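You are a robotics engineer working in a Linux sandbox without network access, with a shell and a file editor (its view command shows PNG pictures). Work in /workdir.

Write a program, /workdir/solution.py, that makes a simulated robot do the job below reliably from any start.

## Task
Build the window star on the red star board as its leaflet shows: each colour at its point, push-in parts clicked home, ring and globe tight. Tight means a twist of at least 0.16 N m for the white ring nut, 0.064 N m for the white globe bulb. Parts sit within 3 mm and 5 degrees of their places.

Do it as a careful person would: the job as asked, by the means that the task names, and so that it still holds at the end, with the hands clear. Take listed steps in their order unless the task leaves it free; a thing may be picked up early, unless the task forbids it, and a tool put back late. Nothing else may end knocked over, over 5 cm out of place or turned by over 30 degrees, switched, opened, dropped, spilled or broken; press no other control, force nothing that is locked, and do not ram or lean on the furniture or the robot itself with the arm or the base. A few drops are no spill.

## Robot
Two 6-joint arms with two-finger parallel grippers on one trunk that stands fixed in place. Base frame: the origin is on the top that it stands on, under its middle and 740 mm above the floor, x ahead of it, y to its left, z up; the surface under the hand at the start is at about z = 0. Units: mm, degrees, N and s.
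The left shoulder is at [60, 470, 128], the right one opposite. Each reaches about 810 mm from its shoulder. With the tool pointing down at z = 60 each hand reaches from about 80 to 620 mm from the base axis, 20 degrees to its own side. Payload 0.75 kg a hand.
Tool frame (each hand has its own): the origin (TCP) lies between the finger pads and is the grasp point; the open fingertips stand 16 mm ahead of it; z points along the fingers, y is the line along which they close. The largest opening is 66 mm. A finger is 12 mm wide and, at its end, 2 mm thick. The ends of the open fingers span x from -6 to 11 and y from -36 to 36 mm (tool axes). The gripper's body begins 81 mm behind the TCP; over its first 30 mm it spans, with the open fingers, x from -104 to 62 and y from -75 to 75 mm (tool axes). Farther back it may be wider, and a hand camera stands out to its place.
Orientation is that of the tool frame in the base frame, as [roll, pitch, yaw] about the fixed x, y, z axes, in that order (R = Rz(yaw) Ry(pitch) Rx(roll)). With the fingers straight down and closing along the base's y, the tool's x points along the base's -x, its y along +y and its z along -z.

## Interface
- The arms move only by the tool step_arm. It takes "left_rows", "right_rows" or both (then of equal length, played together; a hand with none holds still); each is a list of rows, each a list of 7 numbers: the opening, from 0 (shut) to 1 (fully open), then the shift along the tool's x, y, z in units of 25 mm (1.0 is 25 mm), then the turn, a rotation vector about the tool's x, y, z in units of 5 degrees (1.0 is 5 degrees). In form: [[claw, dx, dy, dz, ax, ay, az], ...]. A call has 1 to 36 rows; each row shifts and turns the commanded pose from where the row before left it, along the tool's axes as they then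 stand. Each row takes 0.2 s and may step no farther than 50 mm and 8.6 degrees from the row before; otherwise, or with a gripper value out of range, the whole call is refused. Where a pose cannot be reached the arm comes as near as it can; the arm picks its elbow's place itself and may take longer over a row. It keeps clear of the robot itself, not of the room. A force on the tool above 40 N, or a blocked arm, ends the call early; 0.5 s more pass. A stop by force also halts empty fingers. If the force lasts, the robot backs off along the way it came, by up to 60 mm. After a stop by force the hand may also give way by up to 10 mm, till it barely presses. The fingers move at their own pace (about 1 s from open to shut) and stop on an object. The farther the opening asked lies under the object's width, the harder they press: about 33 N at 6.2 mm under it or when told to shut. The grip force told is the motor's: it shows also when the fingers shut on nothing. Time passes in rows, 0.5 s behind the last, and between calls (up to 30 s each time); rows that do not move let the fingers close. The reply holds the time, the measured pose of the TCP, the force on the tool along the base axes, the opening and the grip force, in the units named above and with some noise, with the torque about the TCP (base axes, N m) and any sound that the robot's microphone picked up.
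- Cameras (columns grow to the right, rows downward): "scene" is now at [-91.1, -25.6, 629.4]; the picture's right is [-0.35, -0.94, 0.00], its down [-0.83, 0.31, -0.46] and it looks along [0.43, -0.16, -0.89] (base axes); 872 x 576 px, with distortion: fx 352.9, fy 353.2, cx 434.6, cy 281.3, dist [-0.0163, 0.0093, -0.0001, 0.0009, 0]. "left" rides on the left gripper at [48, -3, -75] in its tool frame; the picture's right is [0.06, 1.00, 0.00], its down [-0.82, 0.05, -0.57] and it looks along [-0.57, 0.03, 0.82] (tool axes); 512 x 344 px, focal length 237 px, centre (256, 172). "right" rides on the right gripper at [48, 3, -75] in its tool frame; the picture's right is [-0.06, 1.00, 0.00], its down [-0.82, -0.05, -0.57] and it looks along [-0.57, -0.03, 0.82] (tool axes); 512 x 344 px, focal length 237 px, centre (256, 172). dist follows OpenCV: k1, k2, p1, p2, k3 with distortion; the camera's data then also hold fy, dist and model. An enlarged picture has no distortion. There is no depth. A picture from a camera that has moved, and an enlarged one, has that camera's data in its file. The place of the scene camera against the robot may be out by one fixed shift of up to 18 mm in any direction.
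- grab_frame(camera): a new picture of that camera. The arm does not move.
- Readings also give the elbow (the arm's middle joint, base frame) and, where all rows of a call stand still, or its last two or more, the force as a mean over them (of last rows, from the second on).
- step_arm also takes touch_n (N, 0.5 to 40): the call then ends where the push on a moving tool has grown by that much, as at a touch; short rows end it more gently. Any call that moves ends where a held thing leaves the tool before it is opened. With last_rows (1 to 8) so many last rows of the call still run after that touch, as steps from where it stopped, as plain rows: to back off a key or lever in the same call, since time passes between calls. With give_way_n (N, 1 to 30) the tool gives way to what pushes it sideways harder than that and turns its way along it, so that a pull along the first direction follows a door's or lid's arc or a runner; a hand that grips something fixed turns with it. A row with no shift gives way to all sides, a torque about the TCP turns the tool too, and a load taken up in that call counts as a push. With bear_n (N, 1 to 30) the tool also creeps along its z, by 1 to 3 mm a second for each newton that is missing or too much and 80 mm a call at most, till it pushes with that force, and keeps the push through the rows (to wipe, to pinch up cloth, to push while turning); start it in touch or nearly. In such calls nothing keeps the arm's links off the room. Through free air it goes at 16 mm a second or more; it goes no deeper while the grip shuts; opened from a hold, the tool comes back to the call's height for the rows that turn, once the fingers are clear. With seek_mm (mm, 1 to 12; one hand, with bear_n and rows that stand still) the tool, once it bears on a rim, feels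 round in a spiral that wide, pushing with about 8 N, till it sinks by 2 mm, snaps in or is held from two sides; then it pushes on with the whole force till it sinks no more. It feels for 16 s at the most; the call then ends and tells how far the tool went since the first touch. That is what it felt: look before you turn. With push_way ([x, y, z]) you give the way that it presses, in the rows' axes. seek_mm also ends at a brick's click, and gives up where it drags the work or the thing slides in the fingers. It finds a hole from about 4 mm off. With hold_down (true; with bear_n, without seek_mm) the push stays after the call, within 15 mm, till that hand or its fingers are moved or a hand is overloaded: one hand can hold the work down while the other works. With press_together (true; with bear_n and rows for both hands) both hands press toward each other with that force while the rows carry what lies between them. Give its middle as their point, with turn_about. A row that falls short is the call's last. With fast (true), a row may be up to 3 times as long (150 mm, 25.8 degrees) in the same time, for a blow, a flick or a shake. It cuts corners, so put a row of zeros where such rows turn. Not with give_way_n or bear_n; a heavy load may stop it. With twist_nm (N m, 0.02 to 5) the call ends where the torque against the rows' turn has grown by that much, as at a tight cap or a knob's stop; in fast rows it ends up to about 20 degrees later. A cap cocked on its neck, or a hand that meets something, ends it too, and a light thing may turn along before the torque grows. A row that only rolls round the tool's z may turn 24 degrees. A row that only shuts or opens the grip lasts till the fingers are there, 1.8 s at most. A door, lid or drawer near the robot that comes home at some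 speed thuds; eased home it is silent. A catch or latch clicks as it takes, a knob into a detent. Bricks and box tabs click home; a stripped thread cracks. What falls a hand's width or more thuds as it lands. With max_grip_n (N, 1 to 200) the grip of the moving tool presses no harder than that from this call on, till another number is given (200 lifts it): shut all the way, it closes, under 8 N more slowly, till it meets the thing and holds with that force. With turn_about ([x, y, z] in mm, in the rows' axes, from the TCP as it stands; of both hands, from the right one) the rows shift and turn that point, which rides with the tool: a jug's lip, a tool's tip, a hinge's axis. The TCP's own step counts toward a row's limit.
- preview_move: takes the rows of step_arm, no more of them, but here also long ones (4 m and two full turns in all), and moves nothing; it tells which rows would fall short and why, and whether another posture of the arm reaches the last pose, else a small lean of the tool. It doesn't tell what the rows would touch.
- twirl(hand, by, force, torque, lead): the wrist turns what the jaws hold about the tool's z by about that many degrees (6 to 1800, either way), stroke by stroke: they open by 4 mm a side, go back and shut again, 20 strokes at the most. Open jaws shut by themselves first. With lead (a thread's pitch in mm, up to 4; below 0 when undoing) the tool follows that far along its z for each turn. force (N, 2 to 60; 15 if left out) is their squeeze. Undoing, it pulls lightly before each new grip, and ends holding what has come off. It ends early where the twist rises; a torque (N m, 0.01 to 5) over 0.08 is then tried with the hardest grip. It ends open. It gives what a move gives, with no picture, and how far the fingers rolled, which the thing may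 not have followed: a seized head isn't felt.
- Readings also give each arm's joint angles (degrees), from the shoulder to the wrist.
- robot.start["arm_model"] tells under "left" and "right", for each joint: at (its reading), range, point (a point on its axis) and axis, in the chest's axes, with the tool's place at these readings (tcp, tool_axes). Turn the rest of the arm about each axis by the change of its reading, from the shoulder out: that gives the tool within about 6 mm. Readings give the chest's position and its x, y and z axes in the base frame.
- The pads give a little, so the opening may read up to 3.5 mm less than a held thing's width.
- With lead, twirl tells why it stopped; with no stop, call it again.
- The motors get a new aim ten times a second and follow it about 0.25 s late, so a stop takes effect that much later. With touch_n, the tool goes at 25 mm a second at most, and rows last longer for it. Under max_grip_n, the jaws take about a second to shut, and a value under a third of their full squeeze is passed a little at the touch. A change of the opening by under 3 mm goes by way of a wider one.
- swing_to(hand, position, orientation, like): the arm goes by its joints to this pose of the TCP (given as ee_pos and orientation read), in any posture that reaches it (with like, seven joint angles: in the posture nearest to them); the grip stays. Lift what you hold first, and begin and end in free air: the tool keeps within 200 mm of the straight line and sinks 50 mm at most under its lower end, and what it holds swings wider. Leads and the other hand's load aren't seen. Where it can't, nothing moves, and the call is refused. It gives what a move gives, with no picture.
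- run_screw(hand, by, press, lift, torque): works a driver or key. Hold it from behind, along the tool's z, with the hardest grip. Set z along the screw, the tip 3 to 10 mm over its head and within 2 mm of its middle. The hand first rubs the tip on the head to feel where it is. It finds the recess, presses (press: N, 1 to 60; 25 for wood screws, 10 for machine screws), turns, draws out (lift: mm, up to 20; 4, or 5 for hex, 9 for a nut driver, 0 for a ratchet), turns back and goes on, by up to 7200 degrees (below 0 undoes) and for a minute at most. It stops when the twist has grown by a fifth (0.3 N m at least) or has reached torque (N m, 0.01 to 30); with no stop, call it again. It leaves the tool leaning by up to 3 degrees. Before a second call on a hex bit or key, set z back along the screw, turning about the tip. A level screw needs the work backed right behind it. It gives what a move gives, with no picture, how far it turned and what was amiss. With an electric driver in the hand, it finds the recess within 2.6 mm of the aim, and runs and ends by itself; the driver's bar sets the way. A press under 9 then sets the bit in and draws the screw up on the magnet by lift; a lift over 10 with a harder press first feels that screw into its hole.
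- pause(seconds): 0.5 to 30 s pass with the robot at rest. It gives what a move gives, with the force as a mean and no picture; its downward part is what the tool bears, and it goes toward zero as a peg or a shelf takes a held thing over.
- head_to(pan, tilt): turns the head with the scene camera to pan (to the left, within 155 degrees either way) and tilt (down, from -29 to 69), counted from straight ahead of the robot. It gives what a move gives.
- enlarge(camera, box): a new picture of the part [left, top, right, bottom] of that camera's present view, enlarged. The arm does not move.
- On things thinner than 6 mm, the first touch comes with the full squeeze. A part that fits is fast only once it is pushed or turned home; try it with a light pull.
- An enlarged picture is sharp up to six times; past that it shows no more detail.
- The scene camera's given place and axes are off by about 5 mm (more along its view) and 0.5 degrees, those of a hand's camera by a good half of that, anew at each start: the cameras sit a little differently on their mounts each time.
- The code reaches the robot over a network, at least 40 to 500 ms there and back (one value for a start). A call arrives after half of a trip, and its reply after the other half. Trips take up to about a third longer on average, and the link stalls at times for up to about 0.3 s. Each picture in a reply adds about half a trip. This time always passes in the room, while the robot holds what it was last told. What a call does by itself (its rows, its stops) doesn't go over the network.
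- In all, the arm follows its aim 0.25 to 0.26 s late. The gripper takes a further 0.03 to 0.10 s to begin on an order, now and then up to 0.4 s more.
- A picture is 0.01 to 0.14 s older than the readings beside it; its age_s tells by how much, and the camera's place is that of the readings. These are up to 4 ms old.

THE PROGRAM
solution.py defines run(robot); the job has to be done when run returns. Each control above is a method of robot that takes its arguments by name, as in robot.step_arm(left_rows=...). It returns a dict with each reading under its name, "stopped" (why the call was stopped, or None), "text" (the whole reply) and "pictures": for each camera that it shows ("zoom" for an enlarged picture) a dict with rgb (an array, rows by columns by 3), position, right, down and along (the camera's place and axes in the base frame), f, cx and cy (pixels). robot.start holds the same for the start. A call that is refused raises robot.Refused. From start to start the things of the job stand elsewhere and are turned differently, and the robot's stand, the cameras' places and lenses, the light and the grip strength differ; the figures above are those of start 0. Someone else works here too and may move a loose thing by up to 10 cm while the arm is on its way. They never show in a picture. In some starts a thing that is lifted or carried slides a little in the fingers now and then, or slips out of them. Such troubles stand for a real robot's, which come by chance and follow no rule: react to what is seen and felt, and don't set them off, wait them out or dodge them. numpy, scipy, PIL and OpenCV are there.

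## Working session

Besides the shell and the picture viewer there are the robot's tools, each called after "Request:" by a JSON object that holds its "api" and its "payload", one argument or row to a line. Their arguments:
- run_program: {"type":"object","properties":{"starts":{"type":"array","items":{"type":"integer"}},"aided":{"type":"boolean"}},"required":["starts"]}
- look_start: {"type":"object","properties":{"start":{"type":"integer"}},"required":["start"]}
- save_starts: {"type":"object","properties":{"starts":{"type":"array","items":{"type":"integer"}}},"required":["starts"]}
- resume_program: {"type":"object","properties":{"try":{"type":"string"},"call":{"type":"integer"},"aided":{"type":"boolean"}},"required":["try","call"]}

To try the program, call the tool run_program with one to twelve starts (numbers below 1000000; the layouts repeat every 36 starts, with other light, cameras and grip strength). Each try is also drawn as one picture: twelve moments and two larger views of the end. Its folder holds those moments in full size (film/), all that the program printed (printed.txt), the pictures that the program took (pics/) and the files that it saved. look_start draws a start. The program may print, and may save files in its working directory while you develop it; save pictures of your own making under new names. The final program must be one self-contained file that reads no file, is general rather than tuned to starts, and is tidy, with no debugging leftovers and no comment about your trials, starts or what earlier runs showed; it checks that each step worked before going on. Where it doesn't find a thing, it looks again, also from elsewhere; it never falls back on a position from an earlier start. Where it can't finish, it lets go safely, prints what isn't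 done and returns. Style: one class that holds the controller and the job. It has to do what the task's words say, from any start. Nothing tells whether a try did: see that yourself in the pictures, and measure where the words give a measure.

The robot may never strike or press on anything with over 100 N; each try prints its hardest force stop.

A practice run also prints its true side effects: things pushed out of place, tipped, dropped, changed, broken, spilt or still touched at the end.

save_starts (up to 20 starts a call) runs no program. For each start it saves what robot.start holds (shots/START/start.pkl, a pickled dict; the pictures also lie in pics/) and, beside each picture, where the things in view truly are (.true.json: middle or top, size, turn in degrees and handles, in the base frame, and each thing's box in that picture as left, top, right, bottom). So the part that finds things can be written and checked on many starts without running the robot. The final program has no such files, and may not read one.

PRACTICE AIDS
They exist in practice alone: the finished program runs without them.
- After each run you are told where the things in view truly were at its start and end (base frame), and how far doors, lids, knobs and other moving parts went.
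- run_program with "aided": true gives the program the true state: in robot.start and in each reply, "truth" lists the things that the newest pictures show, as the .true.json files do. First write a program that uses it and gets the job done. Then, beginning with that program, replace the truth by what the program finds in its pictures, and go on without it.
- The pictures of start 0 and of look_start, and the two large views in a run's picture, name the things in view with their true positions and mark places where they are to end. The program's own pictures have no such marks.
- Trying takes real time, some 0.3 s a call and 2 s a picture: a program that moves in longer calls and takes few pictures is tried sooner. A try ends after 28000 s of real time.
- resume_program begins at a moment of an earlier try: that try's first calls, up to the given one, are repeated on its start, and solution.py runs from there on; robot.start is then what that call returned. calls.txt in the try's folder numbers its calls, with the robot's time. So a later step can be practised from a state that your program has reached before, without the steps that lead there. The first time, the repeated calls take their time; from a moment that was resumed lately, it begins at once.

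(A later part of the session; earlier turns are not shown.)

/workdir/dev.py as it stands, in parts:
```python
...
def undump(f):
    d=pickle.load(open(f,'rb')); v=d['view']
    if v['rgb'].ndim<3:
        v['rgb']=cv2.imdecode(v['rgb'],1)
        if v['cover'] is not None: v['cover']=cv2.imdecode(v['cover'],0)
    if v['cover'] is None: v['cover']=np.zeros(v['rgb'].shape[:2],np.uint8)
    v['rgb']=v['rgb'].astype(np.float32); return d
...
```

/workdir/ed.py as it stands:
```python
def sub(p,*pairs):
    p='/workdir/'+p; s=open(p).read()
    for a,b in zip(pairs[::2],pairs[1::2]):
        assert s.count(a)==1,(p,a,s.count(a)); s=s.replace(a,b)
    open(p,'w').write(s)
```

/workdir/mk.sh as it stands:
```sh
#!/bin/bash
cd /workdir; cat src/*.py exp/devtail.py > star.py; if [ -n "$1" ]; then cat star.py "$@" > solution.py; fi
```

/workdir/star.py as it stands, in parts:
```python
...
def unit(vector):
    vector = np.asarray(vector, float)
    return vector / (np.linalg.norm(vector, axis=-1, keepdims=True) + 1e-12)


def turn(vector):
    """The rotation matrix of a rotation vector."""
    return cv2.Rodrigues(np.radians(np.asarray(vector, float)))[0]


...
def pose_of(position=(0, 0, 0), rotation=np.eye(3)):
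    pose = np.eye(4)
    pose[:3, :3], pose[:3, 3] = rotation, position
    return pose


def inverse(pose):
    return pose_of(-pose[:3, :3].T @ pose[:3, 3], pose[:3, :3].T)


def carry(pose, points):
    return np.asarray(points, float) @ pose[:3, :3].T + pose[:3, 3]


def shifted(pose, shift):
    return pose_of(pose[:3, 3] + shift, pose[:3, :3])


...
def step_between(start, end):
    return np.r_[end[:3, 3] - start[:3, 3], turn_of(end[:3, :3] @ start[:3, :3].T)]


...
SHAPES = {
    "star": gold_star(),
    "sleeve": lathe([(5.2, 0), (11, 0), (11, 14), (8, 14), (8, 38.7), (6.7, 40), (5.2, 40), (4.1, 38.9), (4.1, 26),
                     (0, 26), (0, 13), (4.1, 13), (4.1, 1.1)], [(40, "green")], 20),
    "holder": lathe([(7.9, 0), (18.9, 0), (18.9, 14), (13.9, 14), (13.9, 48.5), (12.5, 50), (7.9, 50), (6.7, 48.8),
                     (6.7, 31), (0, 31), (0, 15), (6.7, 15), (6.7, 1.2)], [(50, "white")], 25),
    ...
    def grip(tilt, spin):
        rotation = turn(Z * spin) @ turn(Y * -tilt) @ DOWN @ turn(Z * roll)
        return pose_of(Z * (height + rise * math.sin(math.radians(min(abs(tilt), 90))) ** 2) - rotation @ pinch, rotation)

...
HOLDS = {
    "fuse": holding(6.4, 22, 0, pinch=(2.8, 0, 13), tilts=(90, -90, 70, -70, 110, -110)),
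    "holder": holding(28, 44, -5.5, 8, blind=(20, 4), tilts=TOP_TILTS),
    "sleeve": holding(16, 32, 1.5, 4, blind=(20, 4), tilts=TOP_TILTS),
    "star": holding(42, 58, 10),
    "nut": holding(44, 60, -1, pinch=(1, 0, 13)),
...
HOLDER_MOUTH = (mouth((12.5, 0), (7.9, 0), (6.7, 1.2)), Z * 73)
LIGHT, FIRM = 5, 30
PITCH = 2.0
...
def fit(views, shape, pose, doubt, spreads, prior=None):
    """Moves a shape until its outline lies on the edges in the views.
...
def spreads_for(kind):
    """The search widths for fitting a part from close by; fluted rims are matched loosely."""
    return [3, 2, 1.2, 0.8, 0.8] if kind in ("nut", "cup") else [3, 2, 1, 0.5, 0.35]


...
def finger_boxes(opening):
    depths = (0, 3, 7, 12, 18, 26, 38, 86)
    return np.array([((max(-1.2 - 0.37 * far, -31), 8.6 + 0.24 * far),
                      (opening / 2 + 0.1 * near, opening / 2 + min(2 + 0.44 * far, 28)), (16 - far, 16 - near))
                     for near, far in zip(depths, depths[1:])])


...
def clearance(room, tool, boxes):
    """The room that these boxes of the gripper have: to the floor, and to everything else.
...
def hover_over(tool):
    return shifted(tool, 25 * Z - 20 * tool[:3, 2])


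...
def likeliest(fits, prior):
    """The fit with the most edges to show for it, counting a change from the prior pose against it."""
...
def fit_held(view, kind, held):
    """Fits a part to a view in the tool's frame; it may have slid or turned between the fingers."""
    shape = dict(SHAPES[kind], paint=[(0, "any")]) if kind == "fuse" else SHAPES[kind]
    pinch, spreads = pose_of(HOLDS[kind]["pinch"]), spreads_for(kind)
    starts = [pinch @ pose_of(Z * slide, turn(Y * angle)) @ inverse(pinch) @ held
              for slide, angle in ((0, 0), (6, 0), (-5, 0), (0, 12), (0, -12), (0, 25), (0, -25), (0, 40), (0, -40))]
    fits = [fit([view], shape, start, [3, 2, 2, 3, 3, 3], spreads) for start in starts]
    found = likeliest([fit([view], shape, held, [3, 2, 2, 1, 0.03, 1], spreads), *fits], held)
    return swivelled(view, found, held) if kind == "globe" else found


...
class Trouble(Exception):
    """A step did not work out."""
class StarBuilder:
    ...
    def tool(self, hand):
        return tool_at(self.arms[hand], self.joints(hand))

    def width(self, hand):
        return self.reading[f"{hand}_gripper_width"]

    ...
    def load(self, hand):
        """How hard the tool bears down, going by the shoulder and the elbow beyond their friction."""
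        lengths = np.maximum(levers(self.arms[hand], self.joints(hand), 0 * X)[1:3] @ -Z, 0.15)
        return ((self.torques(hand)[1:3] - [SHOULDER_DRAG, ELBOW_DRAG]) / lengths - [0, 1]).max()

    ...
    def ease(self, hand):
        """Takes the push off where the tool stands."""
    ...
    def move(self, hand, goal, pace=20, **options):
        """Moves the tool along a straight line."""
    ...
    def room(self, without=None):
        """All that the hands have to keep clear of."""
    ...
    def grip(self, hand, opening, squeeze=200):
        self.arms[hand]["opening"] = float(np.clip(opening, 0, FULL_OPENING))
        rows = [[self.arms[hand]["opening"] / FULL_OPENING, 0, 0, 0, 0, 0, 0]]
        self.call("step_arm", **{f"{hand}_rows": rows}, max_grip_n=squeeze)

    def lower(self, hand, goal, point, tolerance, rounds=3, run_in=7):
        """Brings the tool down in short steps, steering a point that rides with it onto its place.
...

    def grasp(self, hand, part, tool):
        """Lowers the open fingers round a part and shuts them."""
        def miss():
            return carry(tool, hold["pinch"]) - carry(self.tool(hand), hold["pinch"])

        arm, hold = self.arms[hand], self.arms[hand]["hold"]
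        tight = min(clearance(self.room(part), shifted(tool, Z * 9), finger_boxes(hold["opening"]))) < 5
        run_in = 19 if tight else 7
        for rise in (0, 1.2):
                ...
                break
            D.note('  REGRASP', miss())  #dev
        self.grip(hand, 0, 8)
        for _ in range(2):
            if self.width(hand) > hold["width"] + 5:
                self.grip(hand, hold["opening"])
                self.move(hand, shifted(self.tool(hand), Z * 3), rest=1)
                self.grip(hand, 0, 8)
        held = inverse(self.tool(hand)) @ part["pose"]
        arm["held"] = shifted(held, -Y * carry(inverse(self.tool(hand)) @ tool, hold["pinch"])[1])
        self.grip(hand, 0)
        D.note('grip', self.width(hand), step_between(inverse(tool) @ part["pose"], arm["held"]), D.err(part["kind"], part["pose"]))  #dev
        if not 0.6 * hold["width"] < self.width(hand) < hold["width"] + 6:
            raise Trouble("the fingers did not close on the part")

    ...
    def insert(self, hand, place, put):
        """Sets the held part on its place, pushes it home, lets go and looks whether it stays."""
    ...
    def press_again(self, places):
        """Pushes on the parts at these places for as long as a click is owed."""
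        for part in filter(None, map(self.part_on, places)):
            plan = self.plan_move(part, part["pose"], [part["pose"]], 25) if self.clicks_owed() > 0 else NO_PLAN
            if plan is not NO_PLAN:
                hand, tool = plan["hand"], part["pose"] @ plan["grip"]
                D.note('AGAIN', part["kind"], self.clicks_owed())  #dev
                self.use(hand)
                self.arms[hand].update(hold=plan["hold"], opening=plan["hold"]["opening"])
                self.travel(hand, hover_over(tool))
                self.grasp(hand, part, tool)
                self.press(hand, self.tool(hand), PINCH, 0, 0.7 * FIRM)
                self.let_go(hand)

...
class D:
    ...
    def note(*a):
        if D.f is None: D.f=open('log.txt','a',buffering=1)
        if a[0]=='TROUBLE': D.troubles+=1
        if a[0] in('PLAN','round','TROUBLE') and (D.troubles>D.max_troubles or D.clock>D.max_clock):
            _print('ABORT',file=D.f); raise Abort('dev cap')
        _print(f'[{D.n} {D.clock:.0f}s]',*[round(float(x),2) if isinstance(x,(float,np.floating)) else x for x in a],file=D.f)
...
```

```bash
cd /workdir && python - <<'E'
from ed import sub
s=open('src/h_job.py').read()
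a=s.index('    def grasp('); b=s.index('        held = inverse(self.tool(hand)) @ part["pose"]')
s=s[:a]+'''    def reach_round(self, hand, tool, run_in):
        """Lowers the open fingers to a pose, or onto the bench just above it, and shuts them lightly; returns how far off they are."""
        def miss():
            return carry(tool, hold["pinch"]) - carry(self.tool(hand), hold["pinch"])

        hold = self.arms[hand]["hold"]
        self.move(hand, shifted(tool, Z * (run_in + 7)))
        self.lower(hand, tool, hold["pinch"], 1.0, 1, run_in)
        for _ in range(3):
            if -miss()[2] > 9:
                raise Trouble("the fingers do not get down to the part")
            if not -2.2 < -miss()[2] < 0.9 and self.load(hand) < 4:
                self.move(hand, shifted(self.tool(hand), miss()), rest=1)
                D.note('  last', miss(), self.load(hand))  #dev
        if self.load(hand) > 2:
            self.ease(hand)
        self.grip(hand, 0, 8)
        return miss()

    def grasp(self, hand, part, tool):
        """Takes hold of a part from the hover over it."""
        arm, hold = self.arms[hand], self.arms[hand]["hold"]
        tight = min(clearance(self.room(part), shifted(tool, Z * 9), finger_boxes(hold["opening"]))) < 5
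        run_in = 19 if tight else 7
        if np.linalg.norm(step_between(self.tool(hand), hover_over(tool))[:2]) > 5:
            self.move(hand, hover_over(tool))
        if abs(self.reach_round(hand, tool, run_in) @ unit(np.cross(tool[:3, 1], Z))) > min(2 + hold["width"] / 10, 4):
            D.note('  REGRASP', step_between(tool, self.tool(hand)))  #dev
            self.grip(hand, hold["opening"])
            self.reach_round(hand, shifted(tool, Z * 0.8), run_in)
        for _ in range(2):
            if self.width(hand) > hold["width"] + 5:
                self.grip(hand, hold["opening"])
                self.move(hand, shifted(self.tool(hand), Z * 3), rest=1)
                self.grip(hand, 0, 8)
'''+s[b:]
open('src/h_job.py','w').write(s)
sub('src/h_job.py','0, 0.7 * FIRM)','0, FIRM)')
sub('src/c_kit.py','LIGHT, FIRM = 5, 30','LIGHT, FIRM = 5, 23')
sub('src/fb_find.py','''    shape = dict(SHAPES[kind], paint=[(0, "any")]) if kind == "fuse" else SHAPES[kind]
    pinch, spreads = pose_of(HOLDS[kind]["pinch"]), spreads_for(kind)
    starts = [pinch @ pose_of(Z * slide, turn(Y * angle)) @ inverse(pinch) @ held
              for slide, angle in ((0, 0), (6, 0), (-5, 0), (0, 12), (0, -12), (0, 25), (0, -25), (0, 40), (0, -40))]
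    fits = [fit([view], shape, start, [3, 2, 2, 3, 3, 3], spreads) for start in starts]
    found = likeliest([fit([view], shape, held, [3, 2, 2, 1, 0.03, 1], spreads), *fits], held)
''','''    shape, pinch, spreads, play = SHAPES[kind], pose_of(HOLDS[kind]["pinch"]), spreads_for(kind), 1.0
    if kind == "fuse":
        # So thin a thing can only sit at the very tips.
        shape, held, play = dict(shape, paint=[(0, "any")]), shifted(held, Z * min(15 - held[2, 3], 0)), 0.05
    starts = [pinch @ pose_of(Z * slide * play, turn(Y * angle)) @ inverse(pinch) @ held
              for slide, angle in ((0, 0), (6, 0), (-5, 0), (0, 12), (0, -12), (0, 25), (0, -25), (0, 40), (0, -40))]
    fits = [fit([view], shape, start, [3, 2, 2 * play, 3, 3, 3], spreads) for start in starts]
    found = likeliest([fit([view], shape, held, [3, 2, 2 * play, 1, 0.03, 1], spreads), *fits], held)
''')
E
./mk.sh; cat > exp/t3.py <<'E'
import sys; sys.path.insert(0,'/workdir')
from dev import *
import star as S
for f in sorted(glob.glob('runs/02[456]_start*/v*_held_fuse.pkl')):
    if 'start39' in f: continue
    d=undump(f); g=S.fit_held(d['view'],'fuse',d['prior'])
    print(f[5:-14],d['prior'][:3,3].round(1),d['pose'][:3,3].round(1),g['pose'][:3,3].round(1),S.step_between(d['pose'],g['pose'])[3:].round(1),round(g['share'],2))
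E
python exp/t3.py
```

```text
024_start0/v0094 [ 5.4 -0.  13.7] [ 4.6  0.  13.4] [ 4.6  0.  13.4] [-0.   0.1 -0. ] 0.67
024_start11/v0042 [ 5.5 -0.  15.6] [ 4.4  0.  15. ] [ 4.3  0.  15. ] [ 0. -0. -0.] 0.65
024_start12/v0036 [ 4.2  0.  14.2] [ 3.9  0.1 16.8] [ 5.   0.1 14.6] [-0.   1.3 -0.1] 0.58
024_start14/v0036 [ 4.  -0.  14.2] [ 4.1  0.1 13.7] [ 3.9  0.1 14. ] [-0.  -0.5  0.1] 0.63
024_start15/v0038 [ 3.2  0.  15.3] [ 2.   0.1 14.9] [ 1.9  0.1 15. ] [-0.  -1.8  0.1] 0.68
024_start16/v0036 [ 3.6 -0.  12.8] [ 3.2  0.1 13.6] [ 3.4  0.1 13.1] [0.  0.2 0. ] 0.63
024_start17/v0040 [ 4.1  0.  14.7] [ 4.1 -0.1 14.3] [ 4.  -0.1 14.5] [ 0.  -0.1 -0. ] 0.66
024_start3/v0038 [ 2.9  0.  12.5] [ 2.5  0.  13.4] [ 2.7  0.1 12.8] [ 0.   0.4 -0. ] 0.67
024_start4/v0038 [ 3.7  0.  14.1] [ 3.4  0.1 14.3] [ 3.5  0.1 14.1] [-0.   0.  -0.1] 0.59
024_start5/v0072 [ 3.4 -0.  13.1] [ 3.2  0.1 13.1] [ 3.   0.1 13.4] [ 0.  -1.2  0.1] 0.6
024_start6/v0043 [ 4.5  0.  16.6] [ 4.5 -0.  15.5] [ 4.5 -0.  15.3] [ 0.  -0.2 -0. ] 0.6
024_start9/v0035 [ 3.1  0.  16.2] [ 3.3 -0.1 15.3] [ 3.4 -0.  15. ] [ 0.   0.  -0.1] 0.61
025_start37/v0037 [ 4.1 -0.  17.4] [ 4.   0.2 17.6] [ 4.9  0.1 14.8] [-0.1 -1.   0.2] 0.49
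025_start38/v0042 [ 4.6 -0.  17.5] [ 5.1 -0.1 15.3] [ 5.2 -0.  15. ] [-0.   0.2 -0. ] 0.69
025_start40/v0036 [ 3.2  0.  12.8] [ 3.4 -0.1 12.9] [ 3.4 -0.1 12.8] [0. 0. 0.] 0.69
025_start43/v0095 [ 3.5 -0.  14.8] [ 4.1 -0.  13.5] [ 3.7 -0.1 14.5] [ 0. -1. -0.] 0.66
025_start44/v0072 [ 3.7 -0.  14.2] [ 4.   0.1 13.7] [ 3.7  0.1 14.2] [-0.  -0.4  0. ] 0.67
025_start46/v0042 [ 6.6  0.  14.1] [ 6.8  0.  12.3] [ 6.2 -0.  13.9] [-0.  -1.4 -0.2] 0.6
025_start46/v0101 [ 5.7 -0.  15. ] [ 6.1 -0.  13.7] [ 5.7 -0.1 14.7] [-0.  -1.  -0.1] 0.7
025_start49/v0035 [ 4.1  0.  16.4] [ 3.1 -0.  18.8] [ 4.4  0.1 15.4] [ 0.1  0.5 -0.4] 0.6
025_start50/v0040 [ 4.5 -0.  16.8] [ 4.7 -0.1 16.1] [ 4.9 -0.1 15.3] [0.  0.5 0.1] 0.67
025_start51/v0043 [ 4.1  0.  16.9] [ 3.2  0.1 17.7] [ 4.4  0.1 15.3] [-0.   1.3 -0.1] 0.58
025_start52/v0037 [ 7.4 -0.  17. ] [ 7.6 -0.  14.6] [ 7.5 -0.  15. ] [-0.  -0.3  0. ] 0.61
025_start52/v0058 [ 7.6 -0.  14.6] [ 7.8 -0.  14.5] [ 7.8  0.  14.4] [-0.  -0.1 -0.2] 0.64
025_start52/v0070 [ 7.8 -0.  14.5] [ 7.8  0.  14.5] [ 7.7  0.  14.5] [ 0. -0.  0.] 0.68
025_start52/v0081 [ 7.8  0.  14.5] [ 7.6  0.  14.9] [ 7.8  0.  14.5] [-0.  -0.  -0.1] 0.6
025_start52/v0090 [ 7.6  0.  14.9] [ 7.5  0.  15.1] [ 7.6  0.  14.9] [0.  0.4 0.1] 0.63
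025_start52/v0100 [ 7.5  0.  15.1] [ 7.4  0.  15.4] [ 7.5  0.  15. ] [-0. -0. -0.] 0.61
025_start52/v0145 [ 5.8  0.  15.4] [ 2.3 -0.2 20.8] [ 5.2 -0.  14.8] [-0.   5.6  0.3] 0.58
025_start52/v0158 [ 2.3 -0.2 20.8] [ 2.5 -0.2 20.4] [ 5.  -0.1 15. ] [ 0.   5.  -0.4] 0.62
025_start52/v0171 [ 2.5 -0.2 20.4] [ 2.  -0.2 21.2] [ 5.1 -0.1 15. ] [0.  6.8 0.3] 0.64
025_start52/v0187 [ 2.  -0.2 21.2] [ 2.3 -0.2 20.8] [ 4.9 -0.  15.3] [0.  6.3 0.3] 0.64
025_start52/v0209 [ 2.3 -0.2 20.8] [ 2.3 -0.2 20.8] [ 5.2 -0.  15.1] [-0.   8.1  0.4] 0.63
025_start52/v0223 [ 2.3 -0.2 20.8] [ 2.  -0.2 21.1] [ 5.1 -0.1 14.8] [ 0.1  6.8 -0.7] 0.61
025_start52/v0276 [ 5.5 -0.  14. ] [ 5.5  0.  13.7] [ 5.5  0.  14. ] [ 0.   0.  -0.1] 0.63
025_start52/v0286 [ 5.5  0.  13.7] [ 5.5 -0.  13.7] [ 5.5  0.  13.7] [-0.  -0.1 -0.1] 0.69
025_start52/v0297 [ 5.5 -0.  13.7] [ 5.5  0.  13.7] [ 5.5  0.  13.7] [-0.  -0.1 -0. ] 0.63
025_start52/v0307 [ 5.5  0.  13.7] [ 5.4  0.  13.8] [ 5.5  0.  13.7] [-0.  0. -0.] 0.67
025_start52/v0317 [ 5.4  0.  13.8] [ 5.5  0.  13.7] [ 5.4  0.  13.8] [-0.  -0.  -0.1] 0.64
025_start52/v0328 [ 5.5  0.  13.7] [ 5.4 -0.1 13.8] [ 5.5 -0.1 13.7] [-0. -0. -0.] 0.69
025_start53/v0063 [ 3.8 -0.  15.8] [ 3.  -0.1 17. ] [ 3.7 -0.  15. ] [ 0.  -0.  -0.1] 0.68
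026_start52/v0146 [ 6.6  0.  14.9] [ 3.7 -0.3 21. ] [ 6.2 -0.1 15.2] [0.  4.8 0.6] 0.54
```

```bash
cd /workdir && ./mk.sh exp/none.py && python -c "import solution"
```

```text
(no output)
```

Request:
{"api": "run_program", "payload": {
  "starts": [18,19,20,21,22,23,24,25,26,27,28,29],
  "aided": true
}}

```text
start 18: the program ran to its end; ended at 1266 s after 896 calls; force stops 0; side effects: none; picture: runs/027_start18/film.png
truly, at the start (base frame, mm): gold star middle [369.0, 244.0, 19.0], turned -108.0 degrees; silver reflector cup middle [227.0, -257.0, 13.0], turned 74.0 degrees; silver reflector cup middle [434.0, -443.0, 18.0], turned -57.0 degrees; silver reflector cup middle [198.0, -479.0, 7.0], turned 92.0 degrees; silver reflector cup middle [191.0, -410.0, 7.0], turned 124.0 degrees; silver reflector cup middle [215.0, -90.0, 7.0], turned -1.0 degrees; glass fuse middle [190.0, 33.0, 3.0], turned -74.0 degrees; white lamp holder middle [267.0, -379.0, 36.0], turned 31.0 degrees; white ring nut middle [404.0, -280.0, 17.0], turned 96.0 degrees; white globe bulb middle [317.0, -247.0, 41.0], turned -49.0 degrees; green lamp sleeve middle [219.0, -38.0, 20.0], turned 178.0 degrees; yellow push-in bulb middle [407.0, -544.0, 27.0], turned -171.0 degrees; green lamp sleeve middle [200.0, -137.0, 10.0], turned 76.0 degrees; red push-in bulb middle [357.0, -363.0, 38.0], turned -97.0 degrees; green lamp sleeve middle [177.0, -334.0, 20.0], turned -166.0 degrees; blue push-in bulb middle [293.0, -524.0, 38.0], turned 92.0 degrees
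truly, at the end (base frame, mm): gold star middle [363.0, -77.0, 45.0], turned 53.0 degrees; silver reflector cup middle [395.0, -154.0, 48.0], turned 176.0 degrees; silver reflector cup middle [396.0, -17.0, 48.0], turned -6.0 degrees; silver reflector cup middle [314.0, -127.0, 48.0], turned 153.0 degrees; silver reflector cup middle [316.0, -42.0, 48.0], turned 53.0 degrees; silver reflector cup middle [446.0, -86.0, 48.0], turned -24.0 degrees; white lamp holder middle [373.0, -85.0, 48.0], turned 51.0 degrees; white ring nut middle [373.0, -85.0, 59.0], turned 90.0 degrees; white globe bulb middle [373.0, -85.0, 87.0], turned 129.0 degrees; green lamp sleeve middle [445.0, -86.0, 43.0], turned 142.0 degrees; yellow push-in bulb middle [445.0, -86.0, 78.0], turned -110.0 degrees; green lamp sleeve middle [394.0, -154.0, 43.0], turned 108.0 degrees; red push-in bulb middle [396.0, -17.0, 78.0], turned -73.0 degrees; green lamp sleeve middle [396.0, -17.0, 43.0], turned -59.0 degrees; blue push-in bulb middle [315.0, -42.0, 78.0], turned 164.0 degrees; green lamp sleeve middle [314.0, -126.0, 43.0], turned -173.0 degrees

start 19: the program ran to its end; ended at 1328 s after 963 calls; force stops 0; side effects: none; picture: runs/027_start19/film.png
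truly, at the start (base frame, mm): gold star middle [404.0, 210.0, 19.0], turned -90.0 degrees; silver reflector cup middle [434.0, -361.0, 18.0], turned 176.0 degrees; silver reflector cup middle [197.0, -456.0, 7.0], turned -8.0 degrees; silver reflector cup middle [264.0, -487.0, 18.0], turned -95.0 degrees; silver reflector cup middle [329.0, -393.0, 18.0], turned 93.0 degrees; silver reflector cup middle [214.0, -143.0, 7.0], turned 25.0 degrees; glass fuse middle [166.0, -61.0, 3.0], turned 3.0 degrees; white lamp holder middle [413.0, -259.0, 36.0], turned 159.0 degrees; white ring nut middle [494.0, -531.0, 17.0], turned -69.0 degrees; white globe bulb middle [401.0, -544.0, 30.0], turned 42.0 degrees; green lamp sleeve middle [240.0, -252.0, 31.0], turned 44.0 degrees; yellow push-in bulb middle [442.0, -275.0, 20.0], turned -52.0 degrees; green lamp sleeve middle [196.0, -39.0, 10.0], turned 106.0 degrees; red push-in bulb middle [383.0, -433.0, 38.0], turned -9.0 degrees; green lamp sleeve middle [335.0, -520.0, 31.0], turned 71.0 degrees; blue push-in bulb middle [241.0, -577.0, 9.0], turned 67.0 degrees
truly, at the end (base frame, mm): gold star middle [375.0, -96.0, 45.0], turned -163.0 degrees; silver reflector cup middle [397.0, -17.0, 48.0], turned -124.0 degrees; silver reflector cup middle [394.0, -153.0, 48.0], turned -56.0 degrees; silver reflector cup middle [314.0, -125.0, 48.0], turned -46.0 degrees; silver reflector cup middle [316.0, -42.0, 48.0], turned -122.0 degrees; silver reflector cup middle [446.0, -86.0, 48.0], turned 1.0 degrees; white lamp holder middle [373.0, -85.0, 48.0], turned -180.0 degrees; white ring nut middle [373.0, -85.0, 59.0], turned -115.0 degrees; white globe bulb middle [373.0, -85.0, 87.0], turned 64.0 degrees;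 green lamp sleeve middle [445.0, -86.0, 43.0], turned 33.0 degrees; yellow push-in bulb middle [445.0, -86.0, 78.0], turned 174.0 degrees; green lamp sleeve middle [394.0, -154.0, 43.0], turned -23.0 degrees; red push-in bulb middle [397.0, -17.0, 78.0], turned 39.0 degrees; green lamp sleeve middle [314.0, -126.0, 43.0], turned 119.0 degrees; blue push-in bulb middle [316.0, -41.0, 78.0], turned -33.0 degrees; green lamp sleeve middle [316.0, -41.0, 43.0], turned 37.0 degrees

start 20: the program ran to its end; ended at 1167 s after 963 calls; force stops 0; side effects: none; picture: runs/027_start20/film.png
truly, at the start (base frame, mm): gold star middle [404.0, 210.0, 19.0], turned -90.0 degrees; silver reflector cup middle [230.0, -119.0, 14.0], turned -116.0 degrees; silver reflector cup middle [194.0, -357.0, 7.0], turned -174.0 degrees; silver reflector cup middle [280.0, -545.0, 14.0], turned 36.0 degrees; silver reflector cup middle [508.0, -519.0, 18.0], turned 158.0 degrees; silver reflector cup middle [393.0, -320.0, 18.0], turned 100.0 degrees; glass fuse middle [262.0, -248.0, 14.0], turned -26.0 degrees; white lamp holder middle [262.0, -466.0, 36.0], turned 124.0 degrees; white ring nut middle [334.0, -472.0, 17.0], turned -135.0 degrees; white globe bulb middle [195.0, -461.0, 30.0], turned -144.0 degrees; green lamp sleeve middle [451.0, -302.0, 31.0], turned -9.0 degrees; yellow push-in bulb middle [419.0, -557.0, 27.0], turned 116.0 degrees; green lamp sleeve middle [221.0, -223.0, 20.0], turned -1.0 degrees; red push-in bulb middle [532.0, -421.0, 23.0], turned 77.0 degrees; green lamp sleeve middle [173.0, -87.0, 20.0], turned -35.0 degrees; blue push-in bulb middle [265.0, -310.0, 38.0], turned 95.0 degrees
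truly, at the end (base frame, mm): gold star middle [376.0, -95.0, 45.0], turned -164.0 degrees; silver reflector cup middle [445.0, -86.0, 48.0], turned 56.0 degrees; silver reflector cup middle [315.0, -41.0, 48.0], turned -77.0 degrees; silver reflector cup middle [394.0, -154.0, 48.0], turned 58.0 degrees; silver reflector cup middle [314.0, -126.0, 48.0], turned 49.0 degrees; silver reflector cup middle [396.0, -16.0, 48.0], turned 145.0 degrees; white lamp holder middle [373.0, -85.0, 48.0], turned 169.0 degrees; white ring nut middle [373.0, -85.0, 59.0], turned -105.0 degrees; white globe bulb middle [373.0, -85.0, 87.0], turned -73.0 degrees; green lamp sleeve middle [314.0, -126.0, 43.0], turned 25.0 degrees; yellow push-in bulb middle [445.0, -86.0, 78.0], turned -171.0 degrees; green lamp sleeve middle [315.0, -42.0, 43.0], turned -3.0 degrees; red push-in bulb middle [396.0, -17.0, 78.0], turned 44.0 degrees; green lamp sleeve middle [396.0, -17.0, 43.0], turned -50.0 degrees; blue push-in bulb middle [315.0, -42.0, 78.0], turned 105.0 degrees; green lamp sleeve middle [394.0, -154.0, 43.0], turned -34.0 degrees

start 21: the program ran to its end; ended at 1203 s after 865 calls; force stops 0; side effects: none; picture: runs/027_start21/film.png
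truly, at the start (base frame, mm): gold star middle [331.0, 201.0, 19.0], turned -26.0 degrees; silver reflector cup middle [360.0, -417.0, 18.0], turned 85.0 degrees; silver reflector cup middle [181.0, -189.0, 7.0], turned -97.0 degrees; silver reflector cup middle [455.0, -548.0, 13.0], turned 171.0 degrees; silver reflector cup middle [393.0, -287.0, 18.0], turned -104.0 degrees; silver reflector cup middle [321.0, -324.0, 18.0], turned -65.0 degrees; glass fuse middle [238.0, -10.0, 14.0], turned -29.0 degrees; white lamp holder middle [445.0, -612.0, 17.0], turned -86.0 degrees; white ring nut middle [425.0, -403.0, 17.0], turned 74.0 degrees; white globe bulb middle [405.0, -475.0, 41.0], turned -90.0 degrees; green lamp sleeve middle [259.0, -530.0, 31.0], turned 25.0 degrees; yellow push-in bulb middle [219.0, -459.0, 12.0], turned 77.0 degrees; green lamp sleeve middle [444.0, -256.0, 31.0], turned 144.0 degrees; red push-in bulb middle [295.0, -383.0, 38.0], turned -175.0 degrees; green lamp sleeve middle [319.0, -577.0, 20.0], turned -95.0 degrees; blue push-in bulb middle [456.0, -495.0, 38.0], turned -65.0 degrees
truly, at the end (base frame, mm): gold star middle [365.0, -78.0, 45.0], turned 53.0 degrees; silver reflector cup middle [314.0, -127.0, 48.0], turned 144.0 degrees; silver reflector cup middle [397.0, -17.0, 48.0], turned 83.0 degrees; silver reflector cup middle [394.0, -153.0, 48.0], turned 175.0 degrees; silver reflector cup middle [445.0, -86.0, 48.0], turned -132.0 degrees; silver reflector cup middle [315.0, -42.0, 48.0], turned -16.0 degrees; white lamp holder middle [373.0, -85.0, 48.0], turned -56.0 degrees; white ring nut middle [373.0, -85.0, 59.0], turned 69.0 degrees; white globe bulb middle [373.0, -85.0, 87.0], turned 175.0 degrees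; green lamp sleeve middle [315.0, -42.0, 43.0], turned 96.0 degrees; yellow push-in bulb middle [445.0, -86.0, 78.0], turned 174.0 degrees; green lamp sleeve middle [445.0, -86.0, 43.0], turned 155.0 degrees; red push-in bulb middle [396.0, -17.0, 78.0], turned -139.0 degrees; green lamp sleeve middle [314.0, -126.0, 43.0], turned -96.0 degrees; blue push-in bulb middle [315.0, -42.0, 78.0], turned 20.0 degrees; green lamp sleeve middle [394.0, -154.0, 43.0], turned -49.0 degrees

start 22: the program ran to its end; ended at 1572 s after 913 calls; force stops 0; side effects: none; picture: runs/027_start22/film.png
truly, at the start (base frame, mm): gold star middle [360.0, 213.0, 19.0], turned 180.0 degrees; silver reflector cup middle [211.0, -248.0, 7.0], turned -56.0 degrees; silver reflector cup middle [486.0, -562.0, 7.0], turned -38.0 degrees; silver reflector cup middle [263.0, -572.0, 7.0], turned 154.0 degrees; silver reflector cup middle [401.0, -298.0, 18.0], turned -68.0 degrees; silver reflector cup middle [308.0, -261.0, 18.0], turned 50.0 degrees; glass fuse middle [440.0, 58.0, 14.0], turned -18.0 degrees; white lamp holder middle [259.0, -451.0, 36.0], turned -64.0 degrees; white ring nut middle [180.0, -145.0, 6.0], turned 38.0 degrees; white globe bulb middle [333.0, -466.0, 41.0], turned 91.0 degrees; green lamp sleeve middle [174.0, -66.0, 20.0], turned 166.0 degrees; yellow push-in bulb middle [360.0, -404.0, 38.0], turned -91.0 degrees; green lamp sleeve middle [192.0, -460.0, 20.0], turned -78.0 degrees; red push-in bulb middle [407.0, -381.0, 38.0], turned 126.0 degrees; green lamp sleeve middle [415.0, -531.0, 31.0], turned 179.0 degrees; blue push-in bulb middle [220.0, -508.0, 27.0], turned -80.0 degrees
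truly, at the end (base frame, mm): gold star middle [377.0, -75.0, 45.0], turned -19.0 degrees; silver reflector cup middle [316.0, -41.0, 48.0], turned 52.0 degrees; silver reflector cup middle [395.0, -153.0, 48.0], turned -14.0 degrees; silver reflector cup middle [313.0, -126.0, 48.0], turned 95.0 degrees; silver reflector cup middle [445.0, -86.0, 48.0], turned -93.0 degrees; silver reflector cup middle [396.0, -17.0, 48.0], turned 85.0 degrees; white lamp holder middle [373.0, -85.0, 48.0], turned -18.0 degrees; white ring nut middle [373.0, -85.0, 59.0], turned -17.0 degrees; white globe bulb middle [373.0, -85.0, 87.0], turned -5.0 degrees; green lamp sleeve middle [445.0, -86.0, 43.0], turned 129.0 degrees; yellow push-in bulb middle [445.0, -86.0, 78.0], turned -92.0 degrees; green lamp sleeve middle [314.0, -126.0, 43.0], turned -3.0 degrees; red push-in bulb middle [396.0, -17.0, 78.0], turned 161.0 degrees; green lamp sleeve middle [316.0, -42.0, 43.0], turned -110.0 degrees; blue push-in bulb middle [316.0, -42.0, 78.0], turned -105.0 degrees; green lamp sleeve middle [394.0, -154.0, 43.0], turned -73.0 degrees

start 23: the program ran to its end; ended at 967 s after 730 calls; force stops 0; side effects: none; picture: runs/027_start23/film.png
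truly, at the start (base frame, mm): gold star middle [404.0, 210.0, 19.0], turned -90.0 degrees; silver reflector cup middle [185.0, -523.0, 7.0], turned -22.0 degrees; silver reflector cup middle [507.0, -555.0, 7.0], turned -31.0 degrees; silver reflector cup middle [416.0, -336.0, 18.0], turned -120.0 degrees; silver reflector cup middle [197.0, -378.0, 7.0], turned -117.0 degrees; silver reflector cup middle [458.0, -430.0, 18.0], turned 103.0 degrees; glass fuse middle [242.0, 189.0, 14.0], turned 37.0 degrees; white lamp holder middle [272.0, -569.0, 25.0], turned 19.0 degrees; white ring nut middle [275.0, -423.0, 17.0], turned -73.0 degrees; white globe bulb middle [302.0, -505.0, 41.0], turned 60.0 degrees; green lamp sleeve middle [177.0, -210.0, 20.0], turned -15.0 degrees; yellow push-in bulb middle [400.0, -565.0, 27.0], turned 75.0 degrees; green lamp sleeve middle [371.0, -523.0, 31.0], turned -166.0 degrees; red push-in bulb middle [240.0, -134.0, 38.0], turned -46.0 degrees; green lamp sleeve middle [219.0, -436.0, 20.0], turned 70.0 degrees; blue push-in bulb middle [334.0, -450.0, 38.0], turned -70.0 degrees
truly, at the end (base frame, mm): gold star middle [377.0, -75.0, 45.0], turned -19.0 degrees; silver reflector cup middle [185.0, -523.0, 7.0], turned -22.0 degrees; silver reflector cup middle [315.0, -126.0, 48.0], turned -114.0 degrees; silver reflector cup middle [445.0, -85.0, 48.0], turned -145.0 degrees; silver reflector cup middle [315.0, -41.0, 48.0], turned 136.0 degrees; silver reflector cup middle [396.0, -16.0, 48.0], turned 176.0 degrees; white lamp holder middle [373.0, -85.0, 48.0], turned 3.0 degrees; white ring nut middle [373.0, -85.0, 59.0], turned -68.0 degrees; white globe bulb middle [302.0, -505.0, 41.0], turned 60.0 degrees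; green lamp sleeve middle [395.0, -16.0, 43.0], turned -27.0 degrees; yellow push-in bulb middle [400.0, -565.0, 27.0], turned 75.0 degrees; green lamp sleeve middle [314.0, -127.0, 43.0], turned -94.0 degrees; red push-in bulb middle [240.0, -134.0, 38.0], turned -46.0 degrees; green lamp sleeve middle [395.0, -153.0, 43.0], turned 70.0 degrees; blue push-in bulb middle [334.0, -450.0, 38.0], turned -70.0 degrees; green lamp sleeve middle [445.0, -85.0, 43.0], turned 27.0 degrees
ABORT

start 24: the program ran to its end; ended at 1155 s after 890 calls; force stops 0; side effects: none; picture: runs/027_start24/film.png
truly, at the start (base frame, mm): gold star middle [404.0, 210.0, 19.0], turned -90.0 degrees; silver reflector cup middle [207.0, -279.0, 7.0], turned -152.0 degrees; silver reflector cup middle [217.0, -427.0, 7.0], turned -34.0 degrees; silver reflector cup middle [422.0, -564.0, 7.0], turned 18.0 degrees; silver reflector cup middle [443.0, -470.0, 18.0], turned 178.0 degrees; silver reflector cup middle [201.0, -139.0, 7.0], turned 10.0 degrees; glass fuse middle [221.0, 82.0, 3.0], turned 112.0 degrees; white lamp holder middle [337.0, -362.0, 36.0], turned 150.0 degrees; white ring nut middle [286.0, -591.0, 6.0], turned 65.0 degrees; white globe bulb middle [198.0, -502.0, 30.0], turned 79.0 degrees; green lamp sleeve middle [188.0, -10.0, 20.0], turned -99.0 degrees; yellow push-in bulb middle [486.0, -554.0, 27.0], turned -152.0 degrees; green lamp sleeve middle [320.0, -486.0, 31.0], turned 42.0 degrees; red push-in bulb middle [447.0, -310.0, 38.0], turned 160.0 degrees; green lamp sleeve middle [180.0, -348.0, 20.0], turned 121.0 degrees; blue push-in bulb middle [403.0, -358.0, 38.0], turned 167.0 degrees
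truly, at the end (base frame, mm): gold star middle [377.0, -96.0, 45.0], turned -163.0 degrees; silver reflector cup middle [396.0, -16.0, 48.0], turned -127.0 degrees; silver reflector cup middle [395.0, -153.0, 48.0], turned 64.0 degrees; silver reflector cup middle [315.0, -126.0, 48.0], turned -75.0 degrees; silver reflector cup middle [316.0, -42.0, 48.0], turned -37.0 degrees; silver reflector cup middle [445.0, -85.0, 48.0], turned 117.0 degrees; white lamp holder middle [373.0, -85.0, 48.0], turned 173.0 degrees; white ring nut middle [373.0, -85.0, 59.0], turned 133.0 degrees; white globe bulb middle [373.0, -85.0, 87.0], turned 116.0 degrees; green lamp sleeve middle [396.0, -17.0, 43.0], turned -124.0 degrees; yellow push-in bulb middle [445.0, -85.0, 78.0], turned -92.0 degrees; green lamp sleeve middle [395.0, -154.0, 43.0], turned 76.0 degrees; red push-in bulb middle [396.0, -17.0, 78.0], turned -173.0 degrees; green lamp sleeve middle [315.0, -127.0, 43.0], turned 146.0 degrees; blue push-in bulb middle [315.0, -42.0, 78.0], turned -123.0 degrees; green lamp sleeve middle [445.0, -85.0, 43.0], turned 179.0 degrees

start 25: the program ran to its end; ended at 1378 s after 851 calls; force stops 0; side effects: none; picture: runs/027_start25/film.png
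truly, at the start (base frame, mm): gold star middle [404.0, 210.0, 19.0], turned -90.0 degrees; silver reflector cup middle [224.0, 19.0, 13.0], turned -56.0 degrees; silver reflector cup middle [196.0, -96.0, 7.0], turned 4.0 degrees; silver reflector cup middle [259.0, -248.0, 18.0], turned 170.0 degrees; silver reflector cup middle [441.0, -468.0, 18.0], turned 46.0 degrees; silver reflector cup middle [324.0, -240.0, 18.0], turned -166.0 degrees; glass fuse middle [195.0, 124.0, 3.0], turned -140.0 degrees; white lamp holder middle [340.0, -400.0, 36.0], turned 21.0 degrees; white ring nut middle [317.0, -557.0, 11.0], turned -75.0 degrees; white globe bulb middle [418.0, -541.0, 30.0], turned 56.0 degrees; green lamp sleeve middle [240.0, -165.0, 31.0], turned -151.0 degrees; yellow push-in bulb middle [219.0, -344.0, 27.0], turned -107.0 degrees; green lamp sleeve middle [270.0, -396.0, 31.0], turned -138.0 degrees; red push-in bulb middle [242.0, -115.0, 38.0], turned -1.0 degrees; green lamp sleeve middle [347.0, -308.0, 31.0], turned -171.0 degrees; blue push-in bulb middle [215.0, -541.0, 27.0], turned -12.0 degrees
truly, at the end (base frame, mm): gold star middle [384.0, -85.0, 45.0], turned -91.0 degrees; silver reflector cup middle [395.0, -153.0, 48.0], turned 48.0 degrees; silver reflector cup middle [397.0, -16.0, 48.0], turned 73.0 degrees; silver reflector cup middle [316.0, -41.0, 48.0], turned -95.0 degrees; silver reflector cup middle [315.0, -126.0, 48.0], turned 58.0 degrees; silver reflector cup middle [446.0, -86.0, 48.0], turned 158.0 degrees; white lamp holder middle [373.0, -85.0, 48.0], turned 53.0 degrees; white ring nut middle [373.0, -85.0, 59.0], turned -55.0 degrees; white globe bulb middle [373.0, -85.0, 87.0], turned -42.0 degrees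; green lamp sleeve middle [445.0, -86.0, 43.0], turned -179.0 degrees; yellow push-in bulb middle [445.0, -86.0, 78.0], turned -119.0 degrees; green lamp sleeve middle [314.0, -126.0, 43.0], turned -114.0 degrees; red push-in bulb middle [397.0, -17.0, 78.0], turned -14.0 degrees; green lamp sleeve middle [397.0, -17.0, 43.0], turned -148.0 degrees; blue push-in bulb middle [316.0, -41.0, 78.0], turned -145.0 degrees; green lamp sleeve middle [394.0, -154.0, 43.0], turned -53.0 degrees

start 26: the program ran to its end; ended at 1085 s after 841 calls; force stops 0; side effects: none; picture: runs/027_start26/film.png
truly, at the start (base frame, mm): gold star middle [367.0, 245.0, 19.0], turned -2.0 degrees; silver reflector cup middle [435.0, -428.0, 18.0], turned 45.0 degrees; silver reflector cup middle [176.0, -382.0, 7.0], turned 102.0 degrees; silver reflector cup middle [212.0, -443.0, 7.0], turned -151.0 degrees; silver reflector cup middle [347.0, -485.0, 18.0], turned -31.0 degrees; silver reflector cup middle [332.0, -315.0, 18.0], turned -111.0 degrees; glass fuse middle [490.0, 102.0, 14.0], turned -138.0 degrees; white lamp holder middle [248.0, -500.0, 36.0], turned 6.0 degrees; white ring nut middle [417.0, -290.0, 17.0], turned 7.0 degrees; white globe bulb middle [283.0, -239.0, 41.0], turned -88.0 degrees; green lamp sleeve middle [245.0, -550.0, 20.0], turned -32.0 degrees; yellow push-in bulb middle [457.0, -526.0, 38.0], turned 162.0 degrees; green lamp sleeve middle [342.0, -373.0, 31.0], turned -6.0 degrees; red push-in bulb middle [174.0, -199.0, 27.0], turned 75.0 degrees; green lamp sleeve middle [206.0, -363.0, 10.0], turned -92.0 degrees; blue push-in bulb middle [518.0, -520.0, 38.0], turned -64.0 degrees
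truly, at the end (base frame, mm): gold star middle [364.0, -79.0, 45.0], turned 53.0 degrees; silver reflector cup middle [397.0, -16.0, 48.0], turned 117.0 degrees; silver reflector cup middle [394.0, -154.0, 48.0], turned -173.0 degrees; silver reflector cup middle [314.0, -126.0, 48.0], turned -127.0 degrees; silver reflector cup middle [315.0, -41.0, 48.0], turned 109.0 degrees; silver reflector cup middle [444.0, -86.0, 48.0], turned -135.0 degrees; white lamp holder middle [373.0, -85.0, 48.0], turned 65.0 degrees; white ring nut middle [373.0, -85.0, 59.0], turned -5.0 degrees; white globe bulb middle [373.0, -85.0, 87.0], turned 129.0 degrees; green lamp sleeve middle [315.0, -42.0, 43.0], turned 27.0 degrees; yellow push-in bulb middle [445.0, -86.0, 78.0], turned -173.0 degrees; green lamp sleeve middle [445.0, -86.0, 43.0], turned 17.0 degrees; red push-in bulb middle [396.0, -17.0, 78.0], turned 64.0 degrees; green lamp sleeve middle [394.0, -154.0, 43.0], turned 156.0 degrees; blue push-in bulb middle [315.0, -42.0, 78.0], turned 9.0 degrees; green lamp sleeve middle [396.0, -17.0, 43.0], turned 41.0 degrees

start 27: the program ran to its end; ended at 1109 s after 808 calls; force stops 0; side effects: none; picture: runs/027_start27/film.png
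truly, at the start (base frame, mm): gold star middle [384.0, 147.0, 19.0], turned -2.0 degrees; silver reflector cup middle [228.0, -142.0, 14.0], turned 113.0 degrees; silver reflector cup middle [188.0, -557.0, 7.0], turned -42.0 degrees; silver reflector cup middle [199.0, -214.0, 7.0], turned 33.0 degrees; silver reflector cup middle [436.0, -551.0, 18.0], turned -179.0 degrees; silver reflector cup middle [240.0, -363.0, 18.0], turned 4.0 degrees; glass fuse middle [186.0, -85.0, 3.0], turned -4.0 degrees; white lamp holder middle [468.0, -618.0, 25.0], turned 15.0 degrees; white ring nut middle [340.0, -428.0, 17.0], turned 80.0 degrees; white globe bulb middle [428.0, -472.0, 41.0], turned 94.0 degrees; green lamp sleeve middle [180.0, -289.0, 20.0], turned 159.0 degrees; yellow push-in bulb middle [272.0, -473.0, 38.0], turned -70.0 degrees; green lamp sleeve middle [191.0, -382.0, 20.0], turned 81.0 degrees; red push-in bulb middle [509.0, -509.0, 38.0], turned 99.0 degrees; green lamp sleeve middle [239.0, -308.0, 31.0], turned -119.0 degrees; blue push-in bulb middle [504.0, -567.0, 38.0], turned -17.0 degrees
truly, at the end (base frame, mm): gold star middle [363.0, -128.0, 45.0], turned 53.0 degrees; silver reflector cup middle [445.0, -135.0, 48.0], turned -66.0 degrees; silver reflector cup middle [395.0, -204.0, 48.0], turned 88.0 degrees; silver reflector cup middle [396.0, -66.0, 48.0], turned 43.0 degrees; silver reflector cup middle [315.0, -176.0, 48.0], turned -97.0 degrees; silver reflector cup middle [316.0, -92.0, 48.0], turned 110.0 degrees; white lamp holder middle [373.0, -135.0, 48.0], turned -2.0 degrees; white ring nut middle [373.0, -135.0, 59.0], turned 84.0 degrees; white globe bulb middle [373.0, -135.0, 87.0], turned -81.0 degrees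; green lamp sleeve middle [315.0, -92.0, 43.0], turned 159.0 degrees; yellow push-in bulb middle [445.0, -136.0, 78.0], turned -23.0 degrees; green lamp sleeve middle [314.0, -176.0, 43.0], turned 91.0 degrees; red push-in bulb middle [396.0, -67.0, 78.0], turned 160.0 degrees; green lamp sleeve middle [396.0, -67.0, 43.0], turned -121.0 degrees; blue push-in bulb middle [315.0, -92.0, 78.0], turned 79.0 degrees; green lamp sleeve middle [394.0, -204.0, 43.0], turned 108.0 degrees

start 28: the program ran to its end; ended at 1211 s after 878 calls; force stops 0; side effects: none; picture: runs/027_start28/film.png
truly, at the start (base frame, mm): gold star middle [404.0, 210.0, 19.0], turned -90.0 degrees; silver reflector cup middle [196.0, 2.0, 7.0], turned -152.0 degrees; silver reflector cup middle [194.0, -481.0, 7.0], turned -4.0 degrees; silver reflector cup middle [174.0, -154.0, 7.0], turned -58.0 degrees; silver reflector cup middle [243.0, -291.0, 18.0], turned -86.0 degrees; silver reflector cup middle [270.0, -459.0, 18.0], turned 121.0 degrees; glass fuse middle [264.0, 180.0, 14.0], turned -156.0 degrees; white lamp holder middle [185.0, -395.0, 25.0], turned 15.0 degrees; white ring nut middle [406.0, -409.0, 17.0], turned 19.0 degrees; white globe bulb middle [459.0, -264.0, 41.0], turned 172.0 degrees; green lamp sleeve middle [244.0, -170.0, 31.0], turned 5.0 degrees; yellow push-in bulb middle [344.0, -251.0, 38.0], turned 63.0 degrees; green lamp sleeve middle [333.0, -418.0, 31.0], turned 84.0 degrees; red push-in bulb middle [202.0, -76.0, 27.0], turned -94.0 degrees; green lamp sleeve middle [418.0, -574.0, 20.0], turned -114.0 degrees; blue push-in bulb middle [388.0, -499.0, 38.0], turned 6.0 degrees
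truly, at the end (base frame, mm): gold star middle [377.0, -74.0, 45.0], turned -19.0 degrees; silver reflector cup middle [445.0, -86.0, 48.0], turned 106.0 degrees; silver reflector cup middle [394.0, -154.0, 48.0], turned -86.0 degrees; silver reflector cup middle [397.0, -17.0, 48.0], turned -59.0 degrees; silver reflector cup middle [315.0, -42.0, 48.0], turned 1.0 degrees; silver reflector cup middle [314.0, -127.0, 48.0], turned 144.0 degrees; white lamp holder middle [373.0, -85.0, 48.0], turned 107.0 degrees; white ring nut middle [373.0, -85.0, 59.0], turned 26.0 degrees; white globe bulb middle [373.0, -85.0, 87.0], turned 0.0 degrees; green lamp sleeve middle [445.0, -86.0, 43.0], turned -22.0 degrees; yellow push-in bulb middle [445.0, -86.0, 78.0], turned 61.0 degrees; green lamp sleeve middle [396.0, -17.0, 43.0], turned 82.0 degrees; red push-in bulb middle [396.0, -17.0, 78.0], turned -106.0 degrees; green lamp sleeve middle [394.0, -154.0, 43.0], turned -130.0 degrees; blue push-in bulb middle [315.0, -42.0, 78.0], turned 54.0 degrees; green lamp sleeve middle [315.0, -42.0, 43.0], turned 127.0 degrees

start 29: the program ran to its end; ended at 1076 s after 849 calls; force stops 0; side effects: none; picture: runs/027_start29/film.png
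truly, at the start (base frame, mm): gold star middle [415.0, 243.0, 19.0], turned -88.0 degrees; silver reflector cup middle [335.0, -259.0, 18.0], turned -90.0 degrees; silver reflector cup middle [197.0, -286.0, 7.0], turned 8.0 degrees; silver reflector cup middle [399.0, -399.0, 18.0], turned 179.0 degrees; silver reflector cup middle [354.0, -483.0, 18.0], turned 46.0 degrees; silver reflector cup middle [198.0, -25.0, 7.0], turned 102.0 degrees; glass fuse middle [509.0, 63.0, 14.0], turned 112.0 degrees; white lamp holder middle [207.0, -523.0, 25.0], turned 30.0 degrees; white ring nut middle [434.0, -332.0, 17.0], turned -76.0 degrees; white globe bulb middle [332.0, -335.0, 41.0], turned 106.0 degrees; green lamp sleeve middle [226.0, -357.0, 20.0], turned -177.0 degrees; yellow push-in bulb middle [456.0, -574.0, 27.0], turned 96.0 degrees; green lamp sleeve middle [455.0, -423.0, 31.0], turned -178.0 degrees; red push-in bulb middle [252.0, -293.0, 38.0], turned -157.0 degrees; green lamp sleeve middle [199.0, -231.0, 20.0], turned -34.0 degrees; blue push-in bulb middle [299.0, -528.0, 38.0], turned -140.0 degrees
truly, at the end (base frame, mm): gold star middle [377.0, -97.0, 45.0], turned -163.0 degrees; silver reflector cup middle [445.0, -86.0, 48.0], turned 52.0 degrees; silver reflector cup middle [316.0, -41.0, 48.0], turned 129.0 degrees; silver reflector cup middle [313.0, -127.0, 48.0], turned -158.0 degrees; silver reflector cup middle [394.0, -154.0, 48.0], turned -86.0 degrees; silver reflector cup middle [396.0, -17.0, 48.0], turned 104.0 degrees; white lamp holder middle [373.0, -85.0, 48.0], turned 3.0 degrees; white ring nut middle [373.0, -85.0, 59.0], turned -71.0 degrees; white globe bulb middle [373.0, -85.0, 87.0], turned -31.0 degrees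; green lamp sleeve middle [396.0, -17.0, 43.0], turned -177.0 degrees; yellow push-in bulb middle [445.0, -86.0, 78.0], turned -96.0 degrees; green lamp sleeve middle [316.0, -42.0, 43.0], turned -135.0 degrees; red push-in bulb middle [396.0, -17.0, 78.0], turned -146.0 degrees; green lamp sleeve middle [445.0, -86.0, 43.0], turned -59.0 degrees; blue push-in bulb middle [316.0, -42.0, 78.0], turned -69.0 degrees; green lamp sleeve middle [314.0, -126.0, 43.0], turned 87.0 degrees
```

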